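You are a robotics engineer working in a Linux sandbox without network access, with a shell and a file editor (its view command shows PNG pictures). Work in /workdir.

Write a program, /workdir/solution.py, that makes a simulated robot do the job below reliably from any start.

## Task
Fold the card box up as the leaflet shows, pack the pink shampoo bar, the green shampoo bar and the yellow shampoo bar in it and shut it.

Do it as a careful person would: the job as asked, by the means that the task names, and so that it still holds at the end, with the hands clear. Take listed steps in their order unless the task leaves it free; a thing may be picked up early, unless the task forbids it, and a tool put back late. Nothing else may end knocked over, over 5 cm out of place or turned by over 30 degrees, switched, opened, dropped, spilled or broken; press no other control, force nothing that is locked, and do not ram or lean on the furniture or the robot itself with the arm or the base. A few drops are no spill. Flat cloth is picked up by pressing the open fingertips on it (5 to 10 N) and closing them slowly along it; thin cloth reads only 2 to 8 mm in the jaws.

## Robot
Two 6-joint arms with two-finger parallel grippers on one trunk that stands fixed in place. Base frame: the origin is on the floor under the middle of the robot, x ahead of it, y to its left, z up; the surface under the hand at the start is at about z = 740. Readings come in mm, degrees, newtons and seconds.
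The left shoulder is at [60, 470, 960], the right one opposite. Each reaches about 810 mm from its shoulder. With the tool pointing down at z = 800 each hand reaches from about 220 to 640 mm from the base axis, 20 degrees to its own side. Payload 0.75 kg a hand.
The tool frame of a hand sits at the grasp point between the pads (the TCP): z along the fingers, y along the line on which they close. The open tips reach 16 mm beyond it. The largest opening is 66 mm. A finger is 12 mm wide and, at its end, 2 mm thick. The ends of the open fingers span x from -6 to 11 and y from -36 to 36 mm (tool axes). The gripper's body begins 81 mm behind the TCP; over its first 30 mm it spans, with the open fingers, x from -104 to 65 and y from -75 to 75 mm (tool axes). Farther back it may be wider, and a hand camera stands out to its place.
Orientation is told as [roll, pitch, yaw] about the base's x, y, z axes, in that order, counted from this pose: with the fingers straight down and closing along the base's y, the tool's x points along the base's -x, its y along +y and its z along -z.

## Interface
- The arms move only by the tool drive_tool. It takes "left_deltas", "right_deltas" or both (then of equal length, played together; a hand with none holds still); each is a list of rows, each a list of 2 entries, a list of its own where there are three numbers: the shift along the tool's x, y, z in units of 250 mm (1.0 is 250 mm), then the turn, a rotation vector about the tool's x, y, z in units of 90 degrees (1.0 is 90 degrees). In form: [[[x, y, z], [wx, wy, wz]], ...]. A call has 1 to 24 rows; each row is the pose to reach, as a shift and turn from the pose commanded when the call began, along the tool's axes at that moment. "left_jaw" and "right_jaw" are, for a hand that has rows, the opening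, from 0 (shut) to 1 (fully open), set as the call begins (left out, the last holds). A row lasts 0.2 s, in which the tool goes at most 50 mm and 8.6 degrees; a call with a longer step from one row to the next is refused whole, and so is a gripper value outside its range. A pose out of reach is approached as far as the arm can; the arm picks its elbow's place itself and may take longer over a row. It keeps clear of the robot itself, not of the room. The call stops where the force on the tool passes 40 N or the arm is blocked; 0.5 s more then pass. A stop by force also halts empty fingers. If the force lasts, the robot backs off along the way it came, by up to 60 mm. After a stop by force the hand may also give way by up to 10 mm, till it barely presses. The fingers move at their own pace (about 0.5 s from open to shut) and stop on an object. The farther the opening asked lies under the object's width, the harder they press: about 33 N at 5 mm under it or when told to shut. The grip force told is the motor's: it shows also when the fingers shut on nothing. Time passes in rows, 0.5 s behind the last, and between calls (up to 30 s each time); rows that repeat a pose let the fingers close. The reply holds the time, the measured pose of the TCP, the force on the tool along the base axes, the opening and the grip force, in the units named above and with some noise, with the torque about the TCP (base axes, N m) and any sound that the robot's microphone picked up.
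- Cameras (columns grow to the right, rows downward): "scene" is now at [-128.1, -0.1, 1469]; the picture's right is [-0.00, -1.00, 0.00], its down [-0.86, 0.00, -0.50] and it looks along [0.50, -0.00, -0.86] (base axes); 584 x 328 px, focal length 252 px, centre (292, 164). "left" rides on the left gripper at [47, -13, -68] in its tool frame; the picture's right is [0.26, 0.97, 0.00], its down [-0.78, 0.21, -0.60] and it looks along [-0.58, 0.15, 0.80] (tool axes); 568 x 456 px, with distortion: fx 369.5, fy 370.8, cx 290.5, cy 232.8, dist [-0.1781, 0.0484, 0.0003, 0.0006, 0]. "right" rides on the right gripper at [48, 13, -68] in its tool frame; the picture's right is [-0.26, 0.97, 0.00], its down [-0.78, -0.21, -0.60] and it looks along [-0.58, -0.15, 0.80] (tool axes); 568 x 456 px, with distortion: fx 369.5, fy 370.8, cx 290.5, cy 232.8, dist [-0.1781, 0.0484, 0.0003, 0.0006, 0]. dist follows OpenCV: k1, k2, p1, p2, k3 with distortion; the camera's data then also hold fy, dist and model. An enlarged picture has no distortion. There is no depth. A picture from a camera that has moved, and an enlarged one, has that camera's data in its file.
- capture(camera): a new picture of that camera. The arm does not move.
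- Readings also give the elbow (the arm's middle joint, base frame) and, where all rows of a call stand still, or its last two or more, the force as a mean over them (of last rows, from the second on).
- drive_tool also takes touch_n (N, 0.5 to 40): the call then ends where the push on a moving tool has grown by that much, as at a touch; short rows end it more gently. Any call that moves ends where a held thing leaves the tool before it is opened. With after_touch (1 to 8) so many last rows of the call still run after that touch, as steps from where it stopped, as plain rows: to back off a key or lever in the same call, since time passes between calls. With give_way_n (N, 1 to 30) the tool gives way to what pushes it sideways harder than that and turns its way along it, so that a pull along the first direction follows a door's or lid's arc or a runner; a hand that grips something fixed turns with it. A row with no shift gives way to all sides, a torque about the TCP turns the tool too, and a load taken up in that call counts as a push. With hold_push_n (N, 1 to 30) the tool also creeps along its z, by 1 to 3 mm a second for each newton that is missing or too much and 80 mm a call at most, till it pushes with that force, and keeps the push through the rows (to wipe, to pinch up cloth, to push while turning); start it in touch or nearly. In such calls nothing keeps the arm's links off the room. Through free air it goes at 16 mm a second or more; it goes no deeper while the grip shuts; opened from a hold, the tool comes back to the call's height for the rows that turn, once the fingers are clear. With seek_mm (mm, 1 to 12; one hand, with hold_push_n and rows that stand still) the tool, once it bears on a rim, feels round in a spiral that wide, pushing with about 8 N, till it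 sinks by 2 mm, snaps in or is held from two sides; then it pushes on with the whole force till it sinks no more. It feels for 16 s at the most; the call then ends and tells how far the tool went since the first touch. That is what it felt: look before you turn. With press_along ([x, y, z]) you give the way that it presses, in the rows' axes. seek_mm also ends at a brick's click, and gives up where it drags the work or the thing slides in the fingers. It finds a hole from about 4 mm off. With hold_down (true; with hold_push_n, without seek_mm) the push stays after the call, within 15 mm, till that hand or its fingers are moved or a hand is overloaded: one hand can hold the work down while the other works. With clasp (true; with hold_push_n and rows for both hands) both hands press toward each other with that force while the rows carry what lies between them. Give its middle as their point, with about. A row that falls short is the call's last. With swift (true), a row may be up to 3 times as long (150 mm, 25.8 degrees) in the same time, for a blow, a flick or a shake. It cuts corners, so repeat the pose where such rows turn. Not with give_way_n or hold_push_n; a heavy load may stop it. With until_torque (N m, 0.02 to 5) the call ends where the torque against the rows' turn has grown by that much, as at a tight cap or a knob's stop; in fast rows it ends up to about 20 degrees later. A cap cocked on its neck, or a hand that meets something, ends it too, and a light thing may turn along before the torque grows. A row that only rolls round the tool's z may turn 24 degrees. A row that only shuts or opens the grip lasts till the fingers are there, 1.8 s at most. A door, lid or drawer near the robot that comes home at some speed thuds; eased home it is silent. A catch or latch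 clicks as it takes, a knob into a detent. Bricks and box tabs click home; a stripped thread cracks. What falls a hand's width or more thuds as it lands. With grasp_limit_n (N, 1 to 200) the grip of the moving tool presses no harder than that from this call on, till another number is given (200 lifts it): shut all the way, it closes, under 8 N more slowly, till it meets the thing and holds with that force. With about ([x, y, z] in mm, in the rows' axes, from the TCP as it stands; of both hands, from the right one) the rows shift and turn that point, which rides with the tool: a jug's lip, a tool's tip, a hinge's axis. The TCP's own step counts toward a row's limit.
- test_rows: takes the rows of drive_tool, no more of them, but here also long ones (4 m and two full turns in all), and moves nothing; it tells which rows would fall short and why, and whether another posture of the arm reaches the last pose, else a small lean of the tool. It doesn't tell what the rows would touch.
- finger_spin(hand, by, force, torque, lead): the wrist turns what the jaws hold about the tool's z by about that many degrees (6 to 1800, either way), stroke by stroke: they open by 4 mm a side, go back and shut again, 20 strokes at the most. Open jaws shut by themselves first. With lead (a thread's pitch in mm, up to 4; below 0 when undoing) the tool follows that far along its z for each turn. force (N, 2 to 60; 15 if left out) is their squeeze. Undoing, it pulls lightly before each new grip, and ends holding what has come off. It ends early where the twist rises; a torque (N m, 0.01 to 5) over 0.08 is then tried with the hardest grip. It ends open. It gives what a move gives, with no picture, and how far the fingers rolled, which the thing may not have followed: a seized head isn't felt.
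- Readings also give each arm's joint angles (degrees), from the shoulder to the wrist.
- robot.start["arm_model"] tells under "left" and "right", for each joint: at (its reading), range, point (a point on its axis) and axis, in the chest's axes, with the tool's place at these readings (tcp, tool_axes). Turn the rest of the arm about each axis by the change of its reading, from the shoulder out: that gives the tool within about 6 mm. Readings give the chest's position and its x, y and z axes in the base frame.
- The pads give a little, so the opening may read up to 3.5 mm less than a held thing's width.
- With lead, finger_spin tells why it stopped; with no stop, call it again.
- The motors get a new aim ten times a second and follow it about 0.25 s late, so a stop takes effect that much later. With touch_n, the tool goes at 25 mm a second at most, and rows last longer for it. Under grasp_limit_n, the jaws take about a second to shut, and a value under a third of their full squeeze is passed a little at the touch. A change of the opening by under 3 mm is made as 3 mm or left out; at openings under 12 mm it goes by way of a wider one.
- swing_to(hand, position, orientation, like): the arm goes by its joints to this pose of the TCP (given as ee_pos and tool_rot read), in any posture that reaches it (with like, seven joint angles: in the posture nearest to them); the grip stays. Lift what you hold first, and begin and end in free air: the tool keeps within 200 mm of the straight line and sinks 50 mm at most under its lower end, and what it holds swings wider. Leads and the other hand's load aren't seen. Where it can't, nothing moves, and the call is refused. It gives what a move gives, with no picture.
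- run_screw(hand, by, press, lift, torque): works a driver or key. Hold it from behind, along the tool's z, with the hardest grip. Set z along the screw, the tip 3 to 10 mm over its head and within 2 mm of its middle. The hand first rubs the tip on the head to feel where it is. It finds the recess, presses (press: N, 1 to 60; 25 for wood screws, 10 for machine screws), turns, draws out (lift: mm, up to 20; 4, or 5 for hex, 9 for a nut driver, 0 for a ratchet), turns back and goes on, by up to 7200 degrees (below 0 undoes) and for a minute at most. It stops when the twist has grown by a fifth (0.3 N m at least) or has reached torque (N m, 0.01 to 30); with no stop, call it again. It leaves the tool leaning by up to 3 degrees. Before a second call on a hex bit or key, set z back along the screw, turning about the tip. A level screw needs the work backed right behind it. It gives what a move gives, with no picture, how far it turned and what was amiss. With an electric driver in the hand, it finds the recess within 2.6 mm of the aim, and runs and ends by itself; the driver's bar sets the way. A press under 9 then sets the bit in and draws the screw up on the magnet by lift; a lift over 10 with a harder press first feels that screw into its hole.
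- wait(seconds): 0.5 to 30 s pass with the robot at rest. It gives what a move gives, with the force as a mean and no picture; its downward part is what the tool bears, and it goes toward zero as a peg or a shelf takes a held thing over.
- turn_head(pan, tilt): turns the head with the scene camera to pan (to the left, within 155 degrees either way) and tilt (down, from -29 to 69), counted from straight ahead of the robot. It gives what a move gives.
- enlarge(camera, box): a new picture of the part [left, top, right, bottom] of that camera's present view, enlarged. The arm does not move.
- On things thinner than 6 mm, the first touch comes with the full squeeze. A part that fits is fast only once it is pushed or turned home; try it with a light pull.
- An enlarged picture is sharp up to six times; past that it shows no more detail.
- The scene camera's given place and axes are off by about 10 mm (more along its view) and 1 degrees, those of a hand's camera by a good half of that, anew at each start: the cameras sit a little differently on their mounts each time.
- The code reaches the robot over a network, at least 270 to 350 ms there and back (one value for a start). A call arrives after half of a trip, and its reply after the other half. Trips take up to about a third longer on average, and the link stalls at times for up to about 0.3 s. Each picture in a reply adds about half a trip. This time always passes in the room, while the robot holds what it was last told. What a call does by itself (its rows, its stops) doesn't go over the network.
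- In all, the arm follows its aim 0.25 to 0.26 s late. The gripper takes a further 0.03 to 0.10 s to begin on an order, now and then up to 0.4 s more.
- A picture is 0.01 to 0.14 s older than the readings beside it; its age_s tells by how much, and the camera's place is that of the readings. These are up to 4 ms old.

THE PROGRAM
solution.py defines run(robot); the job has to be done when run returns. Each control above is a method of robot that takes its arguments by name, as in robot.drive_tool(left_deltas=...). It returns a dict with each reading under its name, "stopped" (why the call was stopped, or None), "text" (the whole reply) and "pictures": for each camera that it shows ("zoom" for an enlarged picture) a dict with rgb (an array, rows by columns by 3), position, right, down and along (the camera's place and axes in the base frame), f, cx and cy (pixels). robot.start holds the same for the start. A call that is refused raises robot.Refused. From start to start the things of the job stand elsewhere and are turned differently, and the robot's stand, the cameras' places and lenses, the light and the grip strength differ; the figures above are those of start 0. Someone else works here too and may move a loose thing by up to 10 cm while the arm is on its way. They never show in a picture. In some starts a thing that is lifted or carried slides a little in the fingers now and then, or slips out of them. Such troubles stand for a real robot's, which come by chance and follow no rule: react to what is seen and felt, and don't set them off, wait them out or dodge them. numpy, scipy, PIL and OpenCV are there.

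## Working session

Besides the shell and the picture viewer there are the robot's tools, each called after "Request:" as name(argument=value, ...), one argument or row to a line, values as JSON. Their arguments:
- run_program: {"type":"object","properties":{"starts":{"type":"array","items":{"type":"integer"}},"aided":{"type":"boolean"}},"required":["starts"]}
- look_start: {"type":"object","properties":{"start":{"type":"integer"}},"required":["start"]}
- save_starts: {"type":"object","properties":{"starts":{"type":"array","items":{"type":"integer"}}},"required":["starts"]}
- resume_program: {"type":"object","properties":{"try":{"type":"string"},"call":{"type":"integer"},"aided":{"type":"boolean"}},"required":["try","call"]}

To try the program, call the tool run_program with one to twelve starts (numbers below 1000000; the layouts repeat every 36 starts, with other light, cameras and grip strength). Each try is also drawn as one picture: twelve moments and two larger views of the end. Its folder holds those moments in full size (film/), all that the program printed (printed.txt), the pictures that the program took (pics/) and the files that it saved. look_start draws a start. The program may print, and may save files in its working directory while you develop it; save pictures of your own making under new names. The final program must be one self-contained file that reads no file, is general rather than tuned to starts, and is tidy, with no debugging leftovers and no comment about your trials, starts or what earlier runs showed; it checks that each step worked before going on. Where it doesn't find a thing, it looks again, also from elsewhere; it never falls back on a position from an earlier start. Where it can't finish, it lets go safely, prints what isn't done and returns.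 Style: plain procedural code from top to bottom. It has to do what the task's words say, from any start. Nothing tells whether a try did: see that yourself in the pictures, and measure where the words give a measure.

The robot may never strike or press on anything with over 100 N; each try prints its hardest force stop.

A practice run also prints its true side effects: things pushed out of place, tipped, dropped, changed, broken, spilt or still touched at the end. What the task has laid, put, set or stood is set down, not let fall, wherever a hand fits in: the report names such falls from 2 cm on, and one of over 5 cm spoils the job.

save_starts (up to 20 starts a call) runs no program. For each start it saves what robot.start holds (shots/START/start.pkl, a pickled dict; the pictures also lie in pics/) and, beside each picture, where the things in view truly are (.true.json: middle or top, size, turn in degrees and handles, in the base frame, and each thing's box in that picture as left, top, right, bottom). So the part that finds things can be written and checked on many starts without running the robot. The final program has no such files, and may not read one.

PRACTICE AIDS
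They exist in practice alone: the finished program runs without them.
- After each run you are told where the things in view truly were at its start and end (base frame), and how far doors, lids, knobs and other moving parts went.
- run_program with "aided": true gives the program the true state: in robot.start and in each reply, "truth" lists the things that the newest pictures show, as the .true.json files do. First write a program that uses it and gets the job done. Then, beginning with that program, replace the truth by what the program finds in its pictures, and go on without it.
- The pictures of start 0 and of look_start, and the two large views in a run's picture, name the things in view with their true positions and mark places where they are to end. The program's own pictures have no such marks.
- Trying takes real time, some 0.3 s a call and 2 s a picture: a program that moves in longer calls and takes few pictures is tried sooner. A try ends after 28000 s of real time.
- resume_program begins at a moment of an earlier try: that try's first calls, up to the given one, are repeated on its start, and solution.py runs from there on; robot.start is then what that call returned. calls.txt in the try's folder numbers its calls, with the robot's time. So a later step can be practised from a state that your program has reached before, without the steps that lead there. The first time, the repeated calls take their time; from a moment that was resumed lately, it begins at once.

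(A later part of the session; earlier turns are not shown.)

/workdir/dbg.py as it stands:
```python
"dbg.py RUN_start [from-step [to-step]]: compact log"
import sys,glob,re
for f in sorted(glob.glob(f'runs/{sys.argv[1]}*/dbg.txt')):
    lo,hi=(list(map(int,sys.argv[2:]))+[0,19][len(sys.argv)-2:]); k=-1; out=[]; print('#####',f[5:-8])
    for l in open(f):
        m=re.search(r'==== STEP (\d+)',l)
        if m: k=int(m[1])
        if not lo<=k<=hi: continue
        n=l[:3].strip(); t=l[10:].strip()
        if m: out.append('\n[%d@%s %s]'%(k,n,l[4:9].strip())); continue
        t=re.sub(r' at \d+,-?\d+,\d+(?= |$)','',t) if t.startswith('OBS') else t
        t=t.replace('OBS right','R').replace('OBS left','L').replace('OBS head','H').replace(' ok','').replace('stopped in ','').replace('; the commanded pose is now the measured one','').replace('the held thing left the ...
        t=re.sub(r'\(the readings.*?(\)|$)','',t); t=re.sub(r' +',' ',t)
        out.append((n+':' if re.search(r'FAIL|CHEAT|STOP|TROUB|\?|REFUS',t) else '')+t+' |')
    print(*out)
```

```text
truly, at the end (base frame, mm): card box middle [318.0, -52.0, 741.0], turned 167.0 degrees; shampoo bar middle [375.0, -59.0, 754.0], turned 167.0 degrees; card box inside top [318.0, -53.0, 743.0], turned 167.0 degrees; shampoo bar middle [318.0, -49.0, 754.0], turned 167.0 degrees; shampoo bar middle [265.0, -36.0, 754.0], turned 168.0 degrees; card box lid flap middle [306.0, -104.0, 921.0], turned to -16.8 degrees (shut 90.0, open 0.0); card box lid middle [300.0, -126.0, 840.0], turned to 56.5 degrees (shut 90.0, open 0.0); card box left lid wing middle [393.0, -131.0, 837.0], turned to 92.0 degrees (shut 90.0, open 0.0); card box back wall middle [298.0, -135.0, 760.0], turned to 53.0 degrees (shut 90.0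, open 0.0); card box left back ear middle [371.0, -135.0, 764.0], turned to 88.8 degrees (shut 90.0, open 0.0); card box right lid wing middle [215.0, -88.0, 837.0], turned to 91.9 degrees (shut 90.0, open 0.0)
truly, parts that move: card box inner wall turns from 90 (shut) to 0 (open) degrees: -0 at the start, -2.3 to 109.4 on the way, 84.4 at the end; card box right side turns from 90 (shut) to 0 (open) degrees: -0 at the start, -0 to 149.2 on the way, 89.8 at the end; card box right front ear turns from 90 (shut) to 0 (open) degrees: -0 at the start, -32.2 to 156 on the way, 89.6 at the end; card box wall top turns from 90 (shut) to 0 (open) degrees: -0 at the start, -0.2 to 119.9 on the way, 94.7 at the end; card box front wall turns from 90 (shut) to 0 (open) degrees: -0 at the start, -3.5 to 91 on the way, 89.4 at the end; card box right back ear turns from 90 (shut) to 0 (open) degrees: 0 at the start, -32.8 to 160.9 on the way, 88.4 at the end; card box back wall turns from 90 (shut) to 0 (open) degrees: -0 at the start, -0.6 to 91.5 on the way, 53 at the end; card box left side turns from 90 (shut) to 0 (open) degrees: 0 at the start, 0 to 148.6 on the way, 90.2 at the end
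Trying to shut the lid: the lid does not stay shut.
Trying to shut the lid: the lid does not stay shut.
Trying to shut the lid: the top of the front wall was missed.
Trying to shut the lid: the lid does not stay shut.
Not done: shut the lid.

start 16: the program ran to its end; ended at 1783 s after 792 calls; force stops 1, the hardest at 43 N; side effects: none; picture: runs/086_start16/film.png
truly, at the start (base frame, mm): card box middle [399.0, -133.0, 741.0], turned 168.0 degrees; shampoo bar middle [439.0, 118.0, 759.0], turned 11.0 degrees; card box inside top [398.0, -134.0, 743.0], turned 168.0 degrees; shampoo bar middle [431.0, 208.0, 759.0], turned -3.0 degrees; shampoo bar middle [424.0, 297.0, 759.0], turned 8.0 degrees; drying board middle [431.0, 208.0, 744.0], turned 5.0 degrees; card box right side middle [282.0, -108.0, 741.0], turned to 0.0 degrees (shut 90.0, open 0.0); card box right front ear middle [303.0, -13.0, 741.0], turned to -0.0 degrees (shut 90.0, open 0.0); card box right back ear middle [263.0, -199.0, 741.0], turned to 0.0 degrees (shut 90.0, open 0.0); card box front wall middle [419.0, -41.0, 741.0], turned to -0.0 degrees (shut 90.0, open 0.0); card box wall top middle [424.0, -15.0, 741.0], turned to -0.0 degrees (shut 90.0, open 0.0); card box inner wall middle [429.0, 9.0, 741.0], turned to 0.0 degrees (shut 90.0, open 0.0); card box back wall middle [379.0, -225.0, 741.0], turned to -0.0 degrees (shut 90.0, open 0.0); card box right lid wing middle [253.0, -292.0, 741.0], turned to 0.0 degrees (shut 90.0, open 0.0); card box left side middle [515.0, -158.0, 741.0], turned to 0.0 degrees (shut 90.0, open 0.0); card box left front ear middle [535.0, -63.0, 741.0], turned to -0.0 degrees (shut 90.0, open 0.0)
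truly, at the end (base frame, mm): card box middle [341.0, -28.0, 742.0], turned 176.0 degrees; shampoo bar middle [401.0, -34.0, 754.0], turned 85.0 degrees; card box inside top [341.0, -30.0, 743.0], turned 176.0 degrees; shampoo bar middle [345.0, -30.0, 754.0], turned -4.0 degrees; shampoo bar middle [290.0, -26.0, 754.0], turned 86.0 degrees; drying board middle [431.0, 208.0, 744.0], turned 5.0 degrees
truly, parts that move: card box right side turns from 90 (shut) to 0 (open) degrees: 0 at the start, 0 to 149.3 on the way, 89.6 at the end; card box right front ear turns from 90 (shut) to 0 (open) degrees: -0 at the start, -32.6 to 156.7 on the way, 89.6 at the end; card box right back ear turns from 90 (shut) to 0 (open) degrees: 0 at the start, -33.3 to 160.5 on the way, 89.4 at the end; card box front wall turns from 90 (shut) to 0 (open) degrees: -0 at the start, -2 to 90.7 on the way, 89.4 at the end; card box wall top turns from 90 (shut) to 0 (open) degrees: -0 at the start, -0.2 to 119.2 on the way, 95.1 at the end; card box inner wall turns from 90 (shut) to 0 (open) degrees: 0 at the start, -2.1 to 108 on the way, 84 at the end; card box back wall turns from 90 (shut) to 0 (open) degrees: -0 at the start, -0.7 to 90.9 on the way, 87.4 at the end; card box right lid wing turns from 90 (shut) to 0 (open) degrees: 0 at the start, 0 to 161.7 on the way, 95.8 at the end
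Trying to shut the lid: the right hand was stopped: stopped in row 1 (right hand): the force on the tool passed its limit at 43 N (the readings are from after the stop); the commanded pose is now the measured one.
The box is folded, packed and shut.

start 18: the program ran to its end; ended at 1904 s after 851 calls; force stops 1, the hardest at 47 N; side effects: none; picture: runs/086_start18/film.png
truly, at the start (base frame, mm): card box middle [357.0, -114.0, 741.0], turned 166.0 degrees; shampoo bar middle [574.0, 184.0, 759.0], turned 64.0 degrees; card box inside top [357.0, -116.0, 743.0], turned 166.0 degrees; shampoo bar middle [497.0, 231.0, 759.0], turned 50.0 degrees; shampoo bar middle [421.0, 279.0, 759.0], turned 61.0 degrees; card box front wall middle [380.0, -23.0, 741.0], turned to -0.0 degrees (shut 90.0, open 0.0); card box wall top middle [386.0, 2.0, 741.0], turned to -0.0 degrees (shut 90.0, open 0.0); card box right side middle [241.0, -86.0, 741.0], turned to 0.0 degrees (shut 90.0, open 0.0); card box right front ear middle [265.0, 8.0, 741.0], turned to -0.0 degrees (shut 90.0, open 0.0); card box inner wall middle [392.0, 27.0, 741.0], turned to 0.0 degrees (shut 90.0, open 0.0); card box back wall middle [334.0, -206.0, 741.0], turned to -0.0 degrees (shut 90.0, open 0.0); card box left side middle [473.0, -143.0, 741.0], turned to 0.0 degrees (shut 90.0, open 0.0); card box right back ear middle [219.0, -177.0, 741.0], turned to 0.0 degrees (shut 90.0, open 0.0); card box left front ear middle [496.0, -49.0, 741.0], turned to -0.0 degrees (shut 90.0, open 0.0); card box left back ear middle [450.0, -234.0, 741.0], turned to 0.0 degrees (shut 90.0, open 0.0); card box lid middle [313.0, -292.0, 741.0], turned to 0.0 degrees (shut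 90.0, open 0.0)
truly, at the end (base frame, mm): card box middle [335.0, -57.0, 741.0], turned -178.0 degrees; shampoo bar middle [392.0, -54.0, 754.0], turned 92.0 degrees; card box inside top [335.0, -59.0, 743.0], turned -178.0 degrees; shampoo bar middle [336.0, -55.0, 754.0], turned 93.0 degrees; shampoo bar middle [281.0, -55.0, 754.0], turned 92.0 degrees; drying board middle [497.0, 231.0, 744.0], turned 58.0 degrees; card box back wall middle [337.0, -130.0, 764.0], turned to 87.4 degrees (shut 90.0, open 0.0); card box right back ear middle [266.0, -128.0, 764.0], turned to 89.6 degrees (shut 90.0, open 0.0); card box left back ear middle [408.0, -123.0, 764.0], turned to 89.6 degrees (shut 90.0, open 0.0)
truly, parts that move: card box front wall turns from 90 (shut) to 0 (open) degrees: -0 at the start, -1.7 to 91 on the way, 89.4 at the end; card box wall top turns from 90 (shut) to 0 (open) degrees: -0 at the start, -0.2 to 119.3 on the way, 88.7 at the end; card box right side turns from 90 (shut) to 0 (open) degrees: 0 at the start, 0 to 148.4 on the way, 89.6 at the end; card box right front ear turns from 90 (shut) to 0 (open) degrees: -0 at the start, -30.1 to 154.8 on the way, 89.6 at the end; card box inner wall turns from 90 (shut) to 0 (open) degrees: 0 at the start, -1.2 to 108.4 on the way, 90.6 at the end; card box back wall turns from 90 (shut) to 0 (open) degrees: -0 at the start, -0.9 to 90.7 on the way, 87.4 at the end; card box left side turns from 90 (shut) to 0 (open) degrees: 0 at the start, 0 to 148.3 on the way, 89.6 at the end; card box right back ear turns from 90 (shut) to 0 (open) degrees: 0 at the start, -30.4 to 161.6 on the way, 89.6 at the end
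Trying to shut the lid: the right hand was stopped: stopped in row 1 (right hand): the force on the tool passed its limit at 47 N (the readings are from after the stop); the commanded pose is now the measured one.
The box is folded, packed and shut.

start 20: the program ran to its end; ended at 1827 s after 826 calls; force stops 1, the hardest at 40 N; side effects: none; picture: runs/086_start20/film.png
truly, at the start (base frame, mm): card box middle [332.0, -37.0, 741.0], turned -141.0 degrees; shampoo bar middle [339.0, 404.0, 759.0], turned -90.0 degrees; card box inside top [333.0, -38.0, 743.0], turned -141.0 degrees; shampoo bar middle [428.0, 394.0, 759.0], turned -104.0 degrees; shampoo bar middle [517.0, 384.0, 759.0], turned -93.0 degrees; card box front wall middle [272.0, 36.0, 741.0], turned to -0.0 degrees (shut 90.0, open 0.0); card box wall top middle [255.0, 56.0, 741.0], turned to -0.0 degrees (shut 90.0, open 0.0); card box inner wall middle [239.0, 75.0, 741.0], turned to 0.0 degrees (shut 90.0, open 0.0); card box left front ear middle [362.0, 113.0, 741.0], turned to -0.0 degrees (shut 90.0, open 0.0); card box left side middle [424.0, 39.0, 741.0], turned to 0.0 degrees (shut 90.0, open 0.0); card box right side middle [240.0, -113.0, 741.0], turned to 0.0 degrees (shut 90.0, open 0.0); drying board middle [428.0, 394.0, 744.0], turned -97.0 degrees; card box back wall middle [392.0, -110.0, 741.0], turned to -0.0 degrees (shut 90.0, open 0.0); card box left back ear middle [483.0, -34.0, 741.0], turned to 0.0 degrees (shut 90.0, open 0.0); card box right back ear middle [299.0, -185.0, 741.0], turned to 0.0 degrees (shut 90.0, open 0.0); card box lid middle [448.0, -178.0, 741.0], turned to 0.0 degrees (shut 90.0, open 0.0)
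truly, at the end (base frame, mm): card box middle [349.0, -23.0, 741.0], turned -178.0 degrees; shampoo bar middle [296.0, -21.0, 754.0], turned -88.0 degrees; card box inside top [349.0, -24.0, 743.0], turned -178.0 degrees; shampoo bar middle [352.0, -19.0, 754.0], turned -88.0 degrees; shampoo bar middle [409.0, -19.0, 754.0], turned -89.0 degrees; drying board middle [428.0, 394.0, 744.0], turned -96.0 degrees
truly, parts that move: card box front wall turns from 90 (shut) to 0 (open) degrees: -0 at the start, -0.5 to 90.7 on the way, 89.4 at the end; card box wall top turns from 90 (shut) to 0 (open) degrees: -0 at the start, -0.2 to 120.4 on the way, 94.5 at the end; card box inner wall turns from 90 (shut) to 0 (open) degrees: 0 at the start, -1.3 to 109.5 on the way, 84.6 at the end; card box left front ear turns from 90 (shut) to 0 (open) degrees: -0 at the start, -27.5 to 155.9 on the way, 89.6 at the end; card box left side turns from 90 (shut) to 0 (open) degrees: 0 at the start, 0 to 148.1 on the way, 89.8 at the end; card box right side turns from 90 (shut) to 0 (open) degrees: 0 at the start, 0 to 150.3 on the way, 89.8 at the end; card box back wall turns from 90 (shut) to 0 (open) degrees: -0 at the start, -0.7 to 91.5 on the way, 87.4 at the end; card box left back ear turns from 90 (shut) to 0 (open) degrees: 0 at the start, -27.8 to 161.7 on the way, 89.4 at the end
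Trying to fold the near wing: the right hand was stopped: stopped in row 1 (right hand): the force on the tool passed its limit at 40 N (the readings are from after the stop); the commanded pose is now the measured one.
Trying to shut the lid: the lid does not stay shut.
Trying to shut the lid: the lid does not stay shut.
The box is folded, packed and shut.

start 21: the program ran to its end; ended at 1597 s after 716 calls; force stops 0; side effects: none; picture: runs/086_start21/film.png
truly, at the start (base frame, mm): card box middle [367.0, -77.0, 741.0], turned 153.0 degrees; shampoo bar middle [421.0, 220.0, 759.0], turned -58.0 degrees; card box inside top [367.0, -79.0, 743.0], turned 153.0 degrees; shampoo bar middle [501.0, 259.0, 759.0], turned -72.0 degrees; shampoo bar middle [582.0, 299.0, 759.0], turned -61.0 degrees; drying board middle [501.0, 259.0, 744.0], turned -64.0 degrees; card box right front ear middle [305.0, 63.0, 741.0], turned to -0.0 degrees (shut 90.0, open 0.0); card box right side middle [261.0, -23.0, 741.0], turned to 0.0 degrees (shut 90.0, open 0.0); card box inner wall middle [434.0, 52.0, 741.0], turned to 0.0 degrees (shut 90.0, open 0.0); card box right back ear middle [219.0, -107.0, 741.0], turned to 0.0 degrees (shut 90.0, open 0.0); card box wall top middle [422.0, 30.0, 741.0], turned to -0.0 degrees (shut 90.0, open 0.0); card box back wall middle [325.0, -161.0, 741.0], turned to -0.0 degrees (shut 90.0, open 0.0); card box front wall middle [410.0, 7.0, 741.0], turned to -0.0 degrees (shut 90.0, open 0.0); card box right lid wing middle [186.0, -194.0, 741.0], turned to 0.0 degrees (shut 90.0, open 0.0); card box lid middle [284.0, -241.0, 741.0], turned to 0.0 degrees (shut 90.0, open 0.0); card box left side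 middle [474.0, -131.0, 741.0], turned to 0.0 degrees (shut 90.0, open 0.0)
truly, at the end (base frame, mm): card box middle [331.0, -52.0, 741.0], turned -179.0 degrees; shampoo bar middle [275.0, -50.0, 754.0], turned 2.0 degrees; card box inside top [331.0, -54.0, 743.0], turned -179.0 degrees; shampoo bar middle [333.0, -50.0, 754.0], turned -88.0 degrees; shampoo bar middle [390.0, -52.0, 754.0], turned -88.0 degrees; drying board middle [501.0, 259.0, 744.0], turned -64.0 degrees; card box back wall middle [332.0, -125.0, 764.0], turned to 87.4 degrees (shut 90.0, open 0.0); card box right back ear middle [261.0, -122.0, 764.0], turned to 89.4 degrees (shut 90.0, open 0.0)
truly, parts that move: card box right front ear turns from 90 (shut) to 0 (open) degrees: -0 at the start, -35.2 to 156 on the way, 89.6 at the end; card box right side turns from 90 (shut) to 0 (open) degrees: 0 at the start, 0 to 150.1 on the way, 89.7 at the end; card box inner wall turns from 90 (shut) to 0 (open) degrees: 0 at the start, -4 to 109.4 on the way, 86.2 at the end; card box right back ear turns from 90 (shut) to 0 (open) degrees: 0 at the start, -35.5 to 161.2 on the way, 89.4 at the end; card box wall top turns from 90 (shut) to 0 (open) degrees: -0 at the start, -0.2 to 118.4 on the way, 92.9 at the end; card box back wall turns from 90 (shut) to 0 (open) degrees: -0 at the start, -0.7 to 90.6 on the way, 87.4 at the end; card box front wall turns from 90 (shut) to 0 (open) degrees: -0 at the start, -2.4 to 90.7 on the way, 89.4 at the end; card box right lid wing turns from 90 (shut) to 0 (open) degrees: 0 at the start, 0 to 161.2 on the way, 94.4 at the end
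The box is folded, packed and shut.

start 24: the program ran to its end; ended at 1624 s after 741 calls; force stops 0; side effects: none; picture: runs/086_start24/film.png
truly, at the start (base frame, mm): card box middle [344.0, -198.0, 741.0], turned -179.0 degrees; shampoo bar middle [353.0, 190.0, 759.0], turned -61.0 degrees; card box inside top [344.0, -199.0, 743.0], turned -179.0 degrees; shampoo bar middle [436.0, 225.0, 759.0], turned -75.0 degrees; shampoo bar middle [519.0, 261.0, 759.0], turned -64.0 degrees; drying board middle [436.0, 225.0, 744.0], turned -67.0 degrees; card box right front ear middle [223.0, -104.0, 741.0], turned to -0.0 degrees (shut 90.0, open 0.0); card box inner wall middle [340.0, -52.0, 741.0], turned to 0.0 degrees (shut 90.0, open 0.0); card box wall top middle [341.0, -78.0, 741.0], turned to -0.0 degrees (shut 90.0, open 0.0); card box front wall middle [342.0, -103.0, 741.0], turned to -0.0 degrees (shut 90.0, open 0.0); card box right side middle [225.0, -200.0, 741.0], turned to 0.0 degrees (shut 90.0, open 0.0); card box left front ear middle [461.0, -98.0, 741.0], turned to -0.0 degrees (shut 90.0, open 0.0); card box left side middle [463.0, -195.0, 741.0], turned to 0.0 degrees (shut 90.0, open 0.0); card box right back ear middle [227.0, -294.0, 741.0], turned to 0.0 degrees (shut 90.0, open 0.0); card box back wall middle [346.0, -292.0, 741.0], turned to -0.0 degrees (shut 90.0, open 0.0); card box left back ear middle [465.0, -289.0, 741.0], turned to 0.0 degrees (shut 90.0, open 0.0)
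truly, at the end (base frame, mm): card box middle [333.0, -50.0, 741.0], turned -179.0 degrees; shampoo bar middle [281.0, -47.0, 754.0], turned 1.0 degrees; card box inside top [333.0, -51.0, 743.0], turned -179.0 degrees; shampoo bar middle [333.0, -48.0, 754.0], turned 0.0 degrees; shampoo bar middle [388.0, -49.0, 754.0], turned -89.0 degrees; drying board middle [436.0, 225.0, 744.0], turned -67.0 degrees; card box back wall middle [334.0, -122.0, 764.0], turned to 87.4 degrees (shut 90.0, open 0.0); card box right back ear middle [263.0, -119.0, 764.0], turned to 89.4 degrees (shut 90.0, open 0.0)
truly, parts that move: card box right front ear turns from 90 (shut) to 0 (open) degrees: -0 at the start, -45.4 to 156.1 on the way, 89.6 at the end; card box inner wall turns from 90 (shut) to 0 (open) degrees: 0 at the start, -1.6 to 109.5 on the way, 92.5 at the end; card box wall top turns from 90 (shut) to 0 (open) degrees: -0 at the start, -0.2 to 116.8 on the way, 86.5 at the end; card box front wall turns from 90 (shut) to 0 (open) degrees: -0 at the start, -3.1 to 91.1 on the way, 89.4 at the end; card box right side turns from 90 (shut) to 0 (open) degrees: 0 at the start, 0 to 152.6 on the way, 89.7 at the end; card box left front ear turns from 90 (shut) to 0 (open) degrees: -0 at the start, -24.4 to 155.8 on the way, 89.6 at the end; card box left side turns from 90 (shut) to 0 (open) degrees: 0 at the start, 0 to 146.7 on the way, 89.7 at the end; card box right back ear turns from 90 (shut) to 0 (open) degrees: 0 at the start, -45.9 to 160.9 on the way, 89.4 at the end
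The box is folded, packed and shut.

start 25: the program ran to its end; ended at 1412 s after 628 calls; force stops 0; side effects: bar box roll is still touched; picture: runs/086_start25/film.png
truly, at the start (base frame, mm): card box middle [290.0, -9.0, 741.0], turned 164.0 degrees; shampoo bar middle [611.0, 228.0, 759.0], turned 79.0 degrees; card box inside top [289.0, -11.0, 743.0], turned 164.0 degrees; shampoo bar middle [525.0, 255.0, 759.0], turned 65.0 degrees; shampoo bar middle [439.0, 281.0, 759.0], turned 76.0 degrees; card box back wall middle [264.0, -100.0, 741.0], turned to -0.0 degrees (shut 90.0, open 0.0); card box left side middle [404.0, -41.0, 741.0], turned to 0.0 degrees (shut 90.0, open 0.0); card box left back ear middle [379.0, -131.0, 741.0], turned to 0.0 degrees (shut 90.0, open 0.0); card box front wall middle [315.0, 82.0, 741.0], turned to -0.0 degrees (shut 90.0, open 0.0); card box lid middle [240.0, -185.0, 741.0], turned to -0.0 degrees (shut 90.0, open 0.0); card box wall top middle [322.0, 107.0, 741.0], turned to -0.0 degrees (shut 90.0, open 0.0); card box inner wall middle [329.0, 131.0, 741.0], turned to 0.0 degrees (shut 90.0, open 0.0); card box left front ear middle [430.0, 52.0, 741.0], turned to -0.0 degrees (shut 90.0, open 0.0); card box left lid wing middle [344.0, -218.0, 741.0], turned to 0.0 degrees (shut 90.0, open 0.0); drying board middle [525.0, 255.0, 744.0], turned 73.0 degrees; card box lid flap middle [217.0, -267.0, 741.0], turned to 0.0 degrees (shut 90.0, open 0.0)
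truly, at the end (base frame, mm): card box middle [292.0, 517.0, 939.0], turned -178.0 degrees; shampoo bar middle [611.0, 228.0, 759.0], turned 79.0 degrees; card box inside top [292.0, 514.0, 939.0], turned -178.0 degrees; shampoo bar middle [525.0, 255.0, 759.0], turned 65.0 degrees; shampoo bar middle [439.0, 281.0, 759.0], turned 76.0 degrees; card box wall top middle [295.0, 511.0, 1021.0], turned to 94.5 degrees (shut 90.0, open 0.0); card box inner wall middle [294.0, 529.0, 1007.0], turned to 84.6 degrees (shut 90.0, open 0.0); card box front wall middle [294.0, 532.0, 1013.0], turned to 89.4 degrees (shut 90.0, open 0.0); card box right front ear middle [226.0, 529.0, 1012.0], turned to 89.6 degrees (shut 90.0, open 0.0); card box left side middle [390.0, 500.0, 948.0], turned to 89.8 degrees (shut 90.0, open 0.0); card box right side middle [197.0, 494.0, 953.0], turned to 89.9 degrees (shut 90.0, open 0.0); card box left back ear middle [363.0, 466.0, 889.0], turned to 91.0 degrees (shut 90.0, open 0.0); card box right back ear middle [221.0, 462.0, 893.0], turned to 90.2 degrees (shut 90.0, open 0.0); card box back wall middle [292.0, 461.0, 867.0], turned to 34.8 degrees (shut 90.0, open 0.0); card box lid middle [293.0, 381.0, 827.0], turned to -0.8 degrees (shut 90.0, open 0.0); card box left lid wing middle [384.0, 374.0, 839.0], turned to 93.7 degrees (shut 90.0, open 0.0)
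truly, parts that move: card box back wall turns from 90 (shut) to 0 (open) degrees: -0 at the start, -0.7 to 37.6 on the way, 34.8 at the end; card box left side turns from 90 (shut) to 0 (open) degrees: 0 at the start, 0 to 148 on the way, 89.8 at the end; card box left back ear turns from 90 (shut) to 0 (open) degrees: 0 at the start, -27.8 to 162.2 on the way, 91 at the end; card box front wall turns from 90 (shut) to 0 (open) degrees: -0 at the start, -1.7 to 90.6 on the way, 89.4 at the end; card box lid turns from 90 (shut) to 0 (open) degrees: -0 at the start, -0.8 to 14.2 on the way, -0.8 at the end; card box wall top turns from 90 (shut) to 0 (open) degrees: -0 at the start, -0.2 to 118.8 on the way, 94.5 at the end; card box inner wall turns from 90 (shut) to 0 (open) degrees: 0 at the start, -1.3 to 108.8 on the way, 84.6 at the end; card box left front ear turns from 90 (shut) to 0 (open) degrees: -0 at the start, -27.8 to 155.8 on the way, 89.6 at the end
Trying to raise the back wall: the box is not seen as it should be.
Trying to raise the back wall: the box is not seen as it should be.
Trying to raise the back wall: the box is not seen as it should be.
Trying to raise the back wall: the box is not seen as it should be.
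Not done: raise the back wall, pack the bars, shut the lid.

start 27: the program ran to its end; ended at 2360 s after 1112 calls; force stops 0; side effects: none; picture: runs/086_start27/film.png
truly, at the start (base frame, mm): card box middle [398.0, -26.0, 741.0], turned -172.0 degrees; shampoo bar middle [343.0, 438.0, 759.0], turned -176.0 degrees; card box inside top [399.0, -28.0, 743.0], turned -172.0 degrees; shampoo bar middle [340.0, 348.0, 759.0], turned 170.0 degrees; shampoo bar middle [336.0, 258.0, 759.0], turned -179.0 degrees; card box right front ear middle [267.0, 53.0, 741.0], turned to -0.0 degrees (shut 90.0, open 0.0); card box right side middle [280.0, -43.0, 741.0], turned to 0.0 degrees (shut 90.0, open 0.0); card box front wall middle [385.0, 67.0, 741.0], turned to -0.0 degrees (shut 90.0, open 0.0); drying board middle [340.0, 348.0, 744.0], turned 178.0 degrees; card box wall top middle [381.0, 93.0, 741.0], turned to -0.0 degrees (shut 90.0, open 0.0); card box inner wall middle [378.0, 118.0, 741.0], turned to 0.0 degrees (shut 90.0, open 0.0); card box right back ear middle [294.0, -136.0, 741.0], turned to 0.0 degrees (shut 90.0, open 0.0); card box back wall middle [412.0, -120.0, 741.0], turned to -0.0 degrees (shut 90.0, open 0.0); card box left front ear middle [502.0, 86.0, 741.0], turned to -0.0 degrees (shut 90.0, open 0.0); card box left side middle [516.0, -9.0, 741.0], turned to 0.0 degrees (shut 90.0, open 0.0); card box right lid wing middle [317.0, -226.0, 741.0], turned to 0.0 degrees (shut 90.0, open 0.0)
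truly, at the end (base frame, mm): card box middle [344.0, -178.0, 741.0], turned -166.0 degrees; shampoo bar middle [274.0, -75.0, 751.0], turned 176.0 degrees; card box inside top [345.0, -180.0, 743.0], turned -166.0 degrees; shampoo bar middle [336.0, 258.0, 759.0], turned -179.0 degrees; card box wall top middle [327.0, -112.0, 787.0], turned to 82.3 degrees (shut 90.0, open 0.0); card box front wall middle [327.0, -108.0, 764.0], turned to 89.4 degrees (shut 90.0, open 0.0); card box inner wall middle [328.0, -115.0, 765.0], turned to 96.7 degrees (shut 90.0, open 0.0); card box lid flap middle [397.0, -382.0, 869.0], turned to 57.5 degrees (shut 90.0, open 0.0); card box right side middle [251.0, -202.0, 764.0], turned to 88.8 degrees (shut 90.0, open 0.0); card box right lid wing middle [295.0, -347.0, 825.0], turned to 95.3 degrees (shut 90.0, open 0.0); card box left side middle [438.0, -154.0, 764.0], turned to 88.8 degrees (shut 90.0, open 0.0); card box right back ear middle [292.0, -262.0, 764.0], turned to 90.6 degrees (shut 90.0, open 0.0); card box lid middle [384.0, -332.0, 810.0], turned to -0.8 degrees (shut 90.0, open 0.0); card box left back ear middle [431.0, -226.0, 764.0], turned to 90.1 degrees (shut 90.0, open 0.0); card box back wall middle [367.0, -265.0, 756.0], turned to 38.5 degrees (shut 90.0, open 0.0); card box left lid wing middle [470.0, -302.0, 825.0], turned to 95.7 degrees (shut 90.0, open 0.0)
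truly, parts that move: card box right front ear turns from 90 (shut) to 0 (open) degrees: -0 at the start, -31.3 to 155.3 on the way, 89.6 at the end; card box right side turns from 90 (shut) to 0 (open) degrees: 0 at the start, 0 to 149.3 on the way, 88.8 at the end; card box front wall turns from 90 (shut) to 0 (open) degrees: -0 at the start, -3.5 to 91.3 on the way, 89.4 at the end; card box wall top turns from 90 (shut) to 0 (open) degrees: -0 at the start, -0.1 to 117.8 on the way, 82.3 at the end; card box inner wall turns from 90 (shut) to 0 (open) degrees: 0 at the start, -1.1 to 108 on the way, 96.7 at the end; card box right back ear turns from 90 (shut) to 0 (open) degrees: 0 at the start, -31.8 to 161.2 on the way, 90.6 at the end; card box back wall turns from 90 (shut) to 0 (open) degrees: -0 at the start, -0.7 to 38.6 on the way, 38.5 at the end; card box left front ear turns from 90 (shut) to 0 (open) degrees: -0 at the start, -16.3 to 156.9 on the way, 89.6 at the end
Trying to pack the bars: the pink bar is not in its place.
Trying to pack the bars: the left hand does not reach [278. -86. 879.].
Trying to pack the bars: the left hand does not reach [275. -83. 895.].
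Trying to pack the bars: the pink bar is not in its place.
Not done: pack the bars, shut the lid.

start 35: the program ran to its end; ended at 1703 s after 762 calls; force stops 0; side effects: none; picture: runs/086_start35/film.png
truly, at the start (base frame, mm): card box middle [316.0, -56.0, 741.0], turned 160.0 degrees; shampoo bar middle [324.0, 204.0, 759.0], turned -24.0 degrees; card box inside top [316.0, -58.0, 743.0], turned 160.0 degrees; shampoo bar middle [369.0, 282.0, 759.0], turned -38.0 degrees; shampoo bar middle [414.0, 360.0, 759.0], turned -27.0 degrees; drying board middle [369.0, 282.0, 744.0], turned -30.0 degrees; card box front wall middle [348.0, 33.0, 741.0], turned to -0.0 degrees (shut 90.0, open 0.0); card box left side middle [429.0, -96.0, 741.0], turned to 0.0 degrees (shut 90.0, open 0.0); card box wall top middle [357.0, 57.0, 741.0], turned to -0.0 degrees (shut 90.0, open 0.0); card box left front ear middle [461.0, -5.0, 741.0], turned to -0.0 degrees (shut 90.0, open 0.0); card box inner wall middle [366.0, 81.0, 741.0], turned to 0.0 degrees (shut 90.0, open 0.0); card box back wall middle [285.0, -145.0, 741.0], turned to -0.0 degrees (shut 90.0, open 0.0); card box left back ear middle [397.0, -184.0, 741.0], turned to 0.0 degrees (shut 90.0, open 0.0); card box right side middle [204.0, -16.0, 741.0], turned to 0.0 degrees (shut 90.0, open 0.0); card box right front ear middle [237.0, 75.0, 741.0], turned to -0.0 degrees (shut 90.0, open 0.0); card box lid middle [255.0, -228.0, 741.0], turned to -0.0 degrees (shut 90.0, open 0.0)
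truly, at the end (base frame, mm): card box middle [340.0, -51.0, 741.0], turned 180.0 degrees; shampoo bar middle [396.0, -49.0, 754.0], turned -1.0 degrees; card box inside top [340.0, -53.0, 743.0], turned 180.0 degrees; shampoo bar middle [288.0, -46.0, 754.0], turned -1.0 degrees; shampoo bar middle [342.0, -49.0, 754.0], turned 0.0 degrees; drying board middle [369.0, 282.0, 744.0], turned -30.0 degrees; card box back wall middle [340.0, -124.0, 764.0], turned to 87.4 degrees (shut 90.0, open 0.0); card box right back ear middle [268.0, -119.0, 764.0], turned to 89.5 degrees (shut 90.0, open 0.0)
truly, parts that move: card box front wall turns from 90 (shut) to 0 (open) degrees: -0 at the start, -2.3 to 90.7 on the way, 89.4 at the end; card box left side turns from 90 (shut) to 0 (open) degrees: 0 at the start, 0 to 147.9 on the way, 89.7 at the end; card box wall top turns from 90 (shut) to 0 (open) degrees: -0 at the start, -0.1 to 116.6 on the way, 86.4 at the end; card box left front ear turns from 90 (shut) to 0 (open) degrees: -0 at the start, -27.8 to 155.5 on the way, 89.6 at the end; card box inner wall turns from 90 (shut) to 0 (open) degrees: 0 at the start, -1.3 to 108.5 on the way, 92.7 at the end; card box back wall turns from 90 (shut) to 0 (open) degrees: -0 at the start, -0.7 to 90.6 on the way, 87.4 at the end; card box left back ear turns from 90 (shut) to 0 (open) degrees: 0 at the start, -27.8 to 161.2 on the way, 89.4 at the end; card box right side turns from 90 (shut) to 0 (open) degrees: 0 at the start, 0 to 148.6 on the way, 88.8 at the end
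The box is folded, packed and shut.
```

```bash
cd /workdir; export OMP_NUM_THREADS=1 OPENBLAS_NUM_THREADS=1
python3 dbg.py 086_start25 9 9 | cut -c1-900; python3 dbg.py 086_start27 9 9 | cut -c1-900; for s in 25 27; do n=$(grep "> pin_front" runs/086_start$s/dbg.txt | head -1 | awk '{print $1}'); python3 mv.py 086_start$s $n $((n+23)) B L P T I b+ b- box | cut -c1-130; done
```

```text
##### 086_start25

[9@578 1313s] H -6 5 -0.6 | > carry 180 [330. -60. 740.] | H -7 3 -1.4 | > pin_front | L -7 5 -1.4 | 611:H FAIL -45 573 -1.4 T 82/94 I 97/85 B 0/35? L 0/-1? P 68/nan? | 612:H FAIL -45 573 -1.4 T 82/94 I 97/85 B 0/35? L 0/-1? P 68/nan? | 612:TROUBLE the box is not seen as it should be ['raise_back_wall:1494', 'look:901'] | > let_go | 
[9@614 1398s] 615:H FAIL -51 574 -1.4 T 82/94 I 97/85 B 0/35? L 0/-1? P 68/nan? | 616:H FAIL -51 574 -1.4 T 82/94 I 97/85 B 0/35? L 0/-1? P 68/nan? | 616:TROUBLE the box is not seen as it should be ['raise_back_wall:1471', 'bring:1063', 'look:901'] | > let_go | 
[9@618 1402s] 619:H FAIL -56 574 -1.4 T 82/94 I 97/85 B 0/35? L 0/-1? P 68/nan? | 620:H FAIL -56 574 -1.4 T 82/94 I 97/85 B 0/35? L 0/-1? P 68/nan? | 620:TROUBLE the box is not seen as it should be ['raise_back_wall:1471', 'bring:1063', 'look:901'] | > let_go | 
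[9@623 1407s] 624:H FAIL -38 576 -2.4 T 82/94 I 97/85 B 0/35? L 0/-1? P 68/nan? | 625:H FAIL -38 576 -2.4 T 82/94 I 97/85 B 0/35? L 0/-1? P 68/nan? | 625:TROUBLE the box is not seen as it should be ['raise_back_wall:1471', 'bring:1063', 'look:901'] | > let_go | END F 89 T 94 I 85 B 35 L -1 P 55 s+ 90 w+ 96 f+ 90 b+ 90 s- 90 w- 94 f- 90 b- 91 |
##### 086_start27

[9@645 1484s] H 0 -1 -0.4 | > carry 180 [330. -60. 740.] | H -0 -2 0.2 | > pin_front | L 1 -0 -0.1 | H 0 -2 -0.3 B 29/38 L 11/-1 P 53/58 |
589 l look_from:876    tip  109 -106 145.6 err  -0  -2 -3.3 w 65.8 f  0 T 80 I 99 B -0 L nan P 68 b+ 90 b- 91 box 7 -3 1 t0
591 l pin_front:1434   tip   -2  -64 112.9 err  -2   1 -0.3 w  8.5 f  0 T 80 I 99 B -0 L -0 P nan b+ 90 b- 91 box 7 -5 1 t0
592 l pin_front:1435   tip   -1  -65  55.0 err  -1   0 -3.2 w  8.5 f  0 T 80 I 99 B -0 L -0 P nan b+ 90 b- 91 box 7 -5 1 t0
593 l pin_front:1436   tip   -3  -64  52.6 err  -3   1  1.3 w  7.0 f  0 T 85 I 94 B -0 L -0 P nan b+ 90 b- 91 box 7 -5 1 t0
594 r raise_back_:1478 tip    2  281  71.1 err   2   1 -4.6 w 33.8 f  0 T 87 I 92 B nan L -0 P 68 b+ nan b- nan box 7 -5 1 t0
595 r raise_back_:1479 tip    2  259  16.8 err   2   1 -5.1 w 33.8 f  0 T 87 I 92 B nan L -0 P 68 b+ nan b- nan box 7 -5 1 t0
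596 r raise_back_:1480 tip    1  255  17.6 err   1  -2 -4.3 w  2.0 f 32 T 87 I 92 B nan L 0 P 67 b+ nan b- nan box 7 -5 1 t0
597 r raise_back_:1483 tip   -1  244  20.9 err  -1  -0 -1.9 w  1.8 f 33 T 88 I 91 B nan L 1 P 103 b+ nan b- nan box 7 -5 1 t0
598 r raise_back_:1484 tip   -0  252  22.3 err  -0  -2 -0.9 w  1.8 f 33 T 88 I 91 B nan L 1 P 79 b+ nan b- nan box 7 -4 1 t0
600 r raise_back_:1485 tip   -3  119 184.3 err  -3   1 -1.4 w  2.0 f 33 T 94 I 85 B nan L 12 P 57 b+ nan b- nan box 6 -5 1 t1
601 r raise_back_:1486 tip   -1  213 126.9 err  -1  -1 -1.3 w  1.8 f 33 T 95 I 84 B nan L 2 P 56 b+ nan b- nan box 7 -5 1 t1
602 r raise_back_:1487 tip   -0  213 127.4 err  -0  -1 -0.8 w 65.5 f  0 T 95 I 84 B nan L 0 P 56 b+ nan b- nan box 7 -5 1 t0
603 r raise_back_:1488 tip   -3  213 173.0 err  -2  -1  0.6 w 65.5 f  0 T 95 I 84 B nan L -0 P 56 b+ nan b- 91 box 7 -5 1 t0
605 r raise_back_:1490 tip   -5   16 179.7 err  -5  -2 -1.4 w 65.5 f  0 T 95 I 84 B nan L 14 P 56 b+ nan b- nan box 7 -5 1 t1
606 r raise_back_:1491 tip   -2  256 160.9 err  -2  -1 -0.0 w 65.5 f  0 T 95 I 84 B nan L -1 P 55 b+ 90 b- 91 box 7 -5 1 t0
607 l unpin_front:1443 tip   -2 -145  96.3 err  -2   2  1.3 w  8.5 f  0 T 95 I 84 B 37 L nan P 55 b+ 90 b- 91 box 8 -107 1 t20
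608 l raise_back_:1493 tip  -10 -138 207.2 err   2  -1 -2.1 w  8.5 f  0 T 95 I 84 B 38 L nan P 55 b+ 90 b- 91 box -12 -91 1 t15
609 l raise_back_:1493 tip   30 -526 274.7 err   4   3  0.7 w 65.8 f  0 T 94 I 85 B 35 L -1 P nan b+ 90 b- 91 box 45 -572 1 t61
610 r look:899         tip   20  408 272.5 err   0  -3 -1.5 w 65.5 f  0 T 94 I 85 B 35 L -1 P nan b+ 90 b- 91 box 45 -573 1 t61
656 l look_from:876    tip  112 -104 147.3 err   2  -0 -1.6 w 66.0 f  0 T 81 I 98 B -0 L nan P 68 b+ 91 b- 90 box 0 2 -0 t0
658 l pin_front:1434   tip    3  -62 117.1 err   3   3  3.9 w  8.7 f  0 T 81 I 98 B -0 L -0 P nan b+ 91 b- 90 box -1 0 0 t0
659 l pin_front:1435   tip    5  -66  58.0 err   5  -1 -0.2 w  8.7 f  0 T 81 I 98 B -0 L -0 P nan b+ 91 b- 90 box -1 0 0 t0
660 l pin_front:1436   tip    3  -65  51.8 err   3  -1  0.6 w  6.9 f  0 T 81 I 98 B 0 L -0 P nan b+ 91 b- 90 box -1 0 0 t0
661 r raise_back_:1478 tip    1  283  74.4 err   1   4 -1.4 w 33.9 f  0 T 81 I 98 B nan L -0 P 68 b+ nan b- nan box -1 0 0 t0
662 r raise_back_:1479 tip    2  259  22.3 err   2   1  0.4 w 33.9 f  0 T 81 I 98 B nan L -0 P 68 b+ nan b- nan box -1 0 0 t0
663 r raise_back_:1480 tip    1  258  21.8 err   1  -0 -0.2 w  2.1 f 24 T 82 I 98 B nan L -0 P 68 b+ nan b- nan box -1 0 0 t0
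664 r raise_back_:1483 tip    1  244  22.6 err   1   0 -0.2 w  2.1 f 24 T 82 I 98 B nan L 0 P 104 b+ nan b- nan box -1 0 0 t0
665 r raise_back_:1484 tip   -0  253  23.2 err  -0  -0  0.0 w  2.1 f 24 T 82 I 98 B nan L 0 P 80 b+ nan b- nan box -2 0 1 t0
667 r raise_back_:1485 tip    1  120 186.5 err   1   2  0.7 w  2.1 f 24 T 82 I 97 B nan L 12 P 58 b+ nan b- nan box -2 0 1 t1
668 r raise_back_:1486 tip   -2  216 126.7 err  -2   1 -1.5 w  2.1 f 24 T 82 I 97 B nan L 2 P 58 b+ nan b- nan box -2 0 1 t0
669 r raise_back_:1487 tip   -2  216 126.9 err  -2   2 -1.3 w 65.4 f  0 T 82 I 97 B nan L 0 P 58 b+ nan b- nan box -2 0 1 t0
670 r raise_back_:1488 tip   -4  216 171.1 err  -2  -0 -0.8 w 65.4 f  0 T 82 I 97 B nan L 0 P 58 b+ nan b- nan box -2 0 1 t0
672 r raise_back_:1490 tip   -1   18 175.6 err  -1   0 -5.5 w 65.7 f  0 T 82 I 97 B nan L 14 P 58 b+ nan b- nan box -2 0 1 t1
673 r raise_back_:1491 tip    0  260 161.0 err   0   3  0.1 w 65.4 f  0 T 82 I 97 B nan L -1 P 58 b+ 91 b- 90 box -2 0 1 t0
674 l unpin_front:1443 tip    1 -148  95.3 err   1   0  0.3 w  8.7 f  0 T 82 I 97 B nan L -1 P 58 b+ nan b- nan box -2 0 1 t0
675 l raise_back_:1493 tip  -10 -139 209.2 err   2  -2  0.1 w  8.7 f  0 T 82 I 97 B 38 L -1 P 58 b+ 91 b- nan box -2 0 1 t0
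676 l raise_back_:1493 tip   24 -529 276.4 err   2   0  2.4 w 66.0 f  0 T 82 I nan B 38 L -1 P 58 b+ 91 b- 90 box -2 0 1 t0
677 r look:899         tip   20  411 272.3 err   1   1 -1.7 w 65.4 f  0 T nan I nan B 38 L -1 P 58 b+ 91 b- 90 box -2 0 1 t0
```

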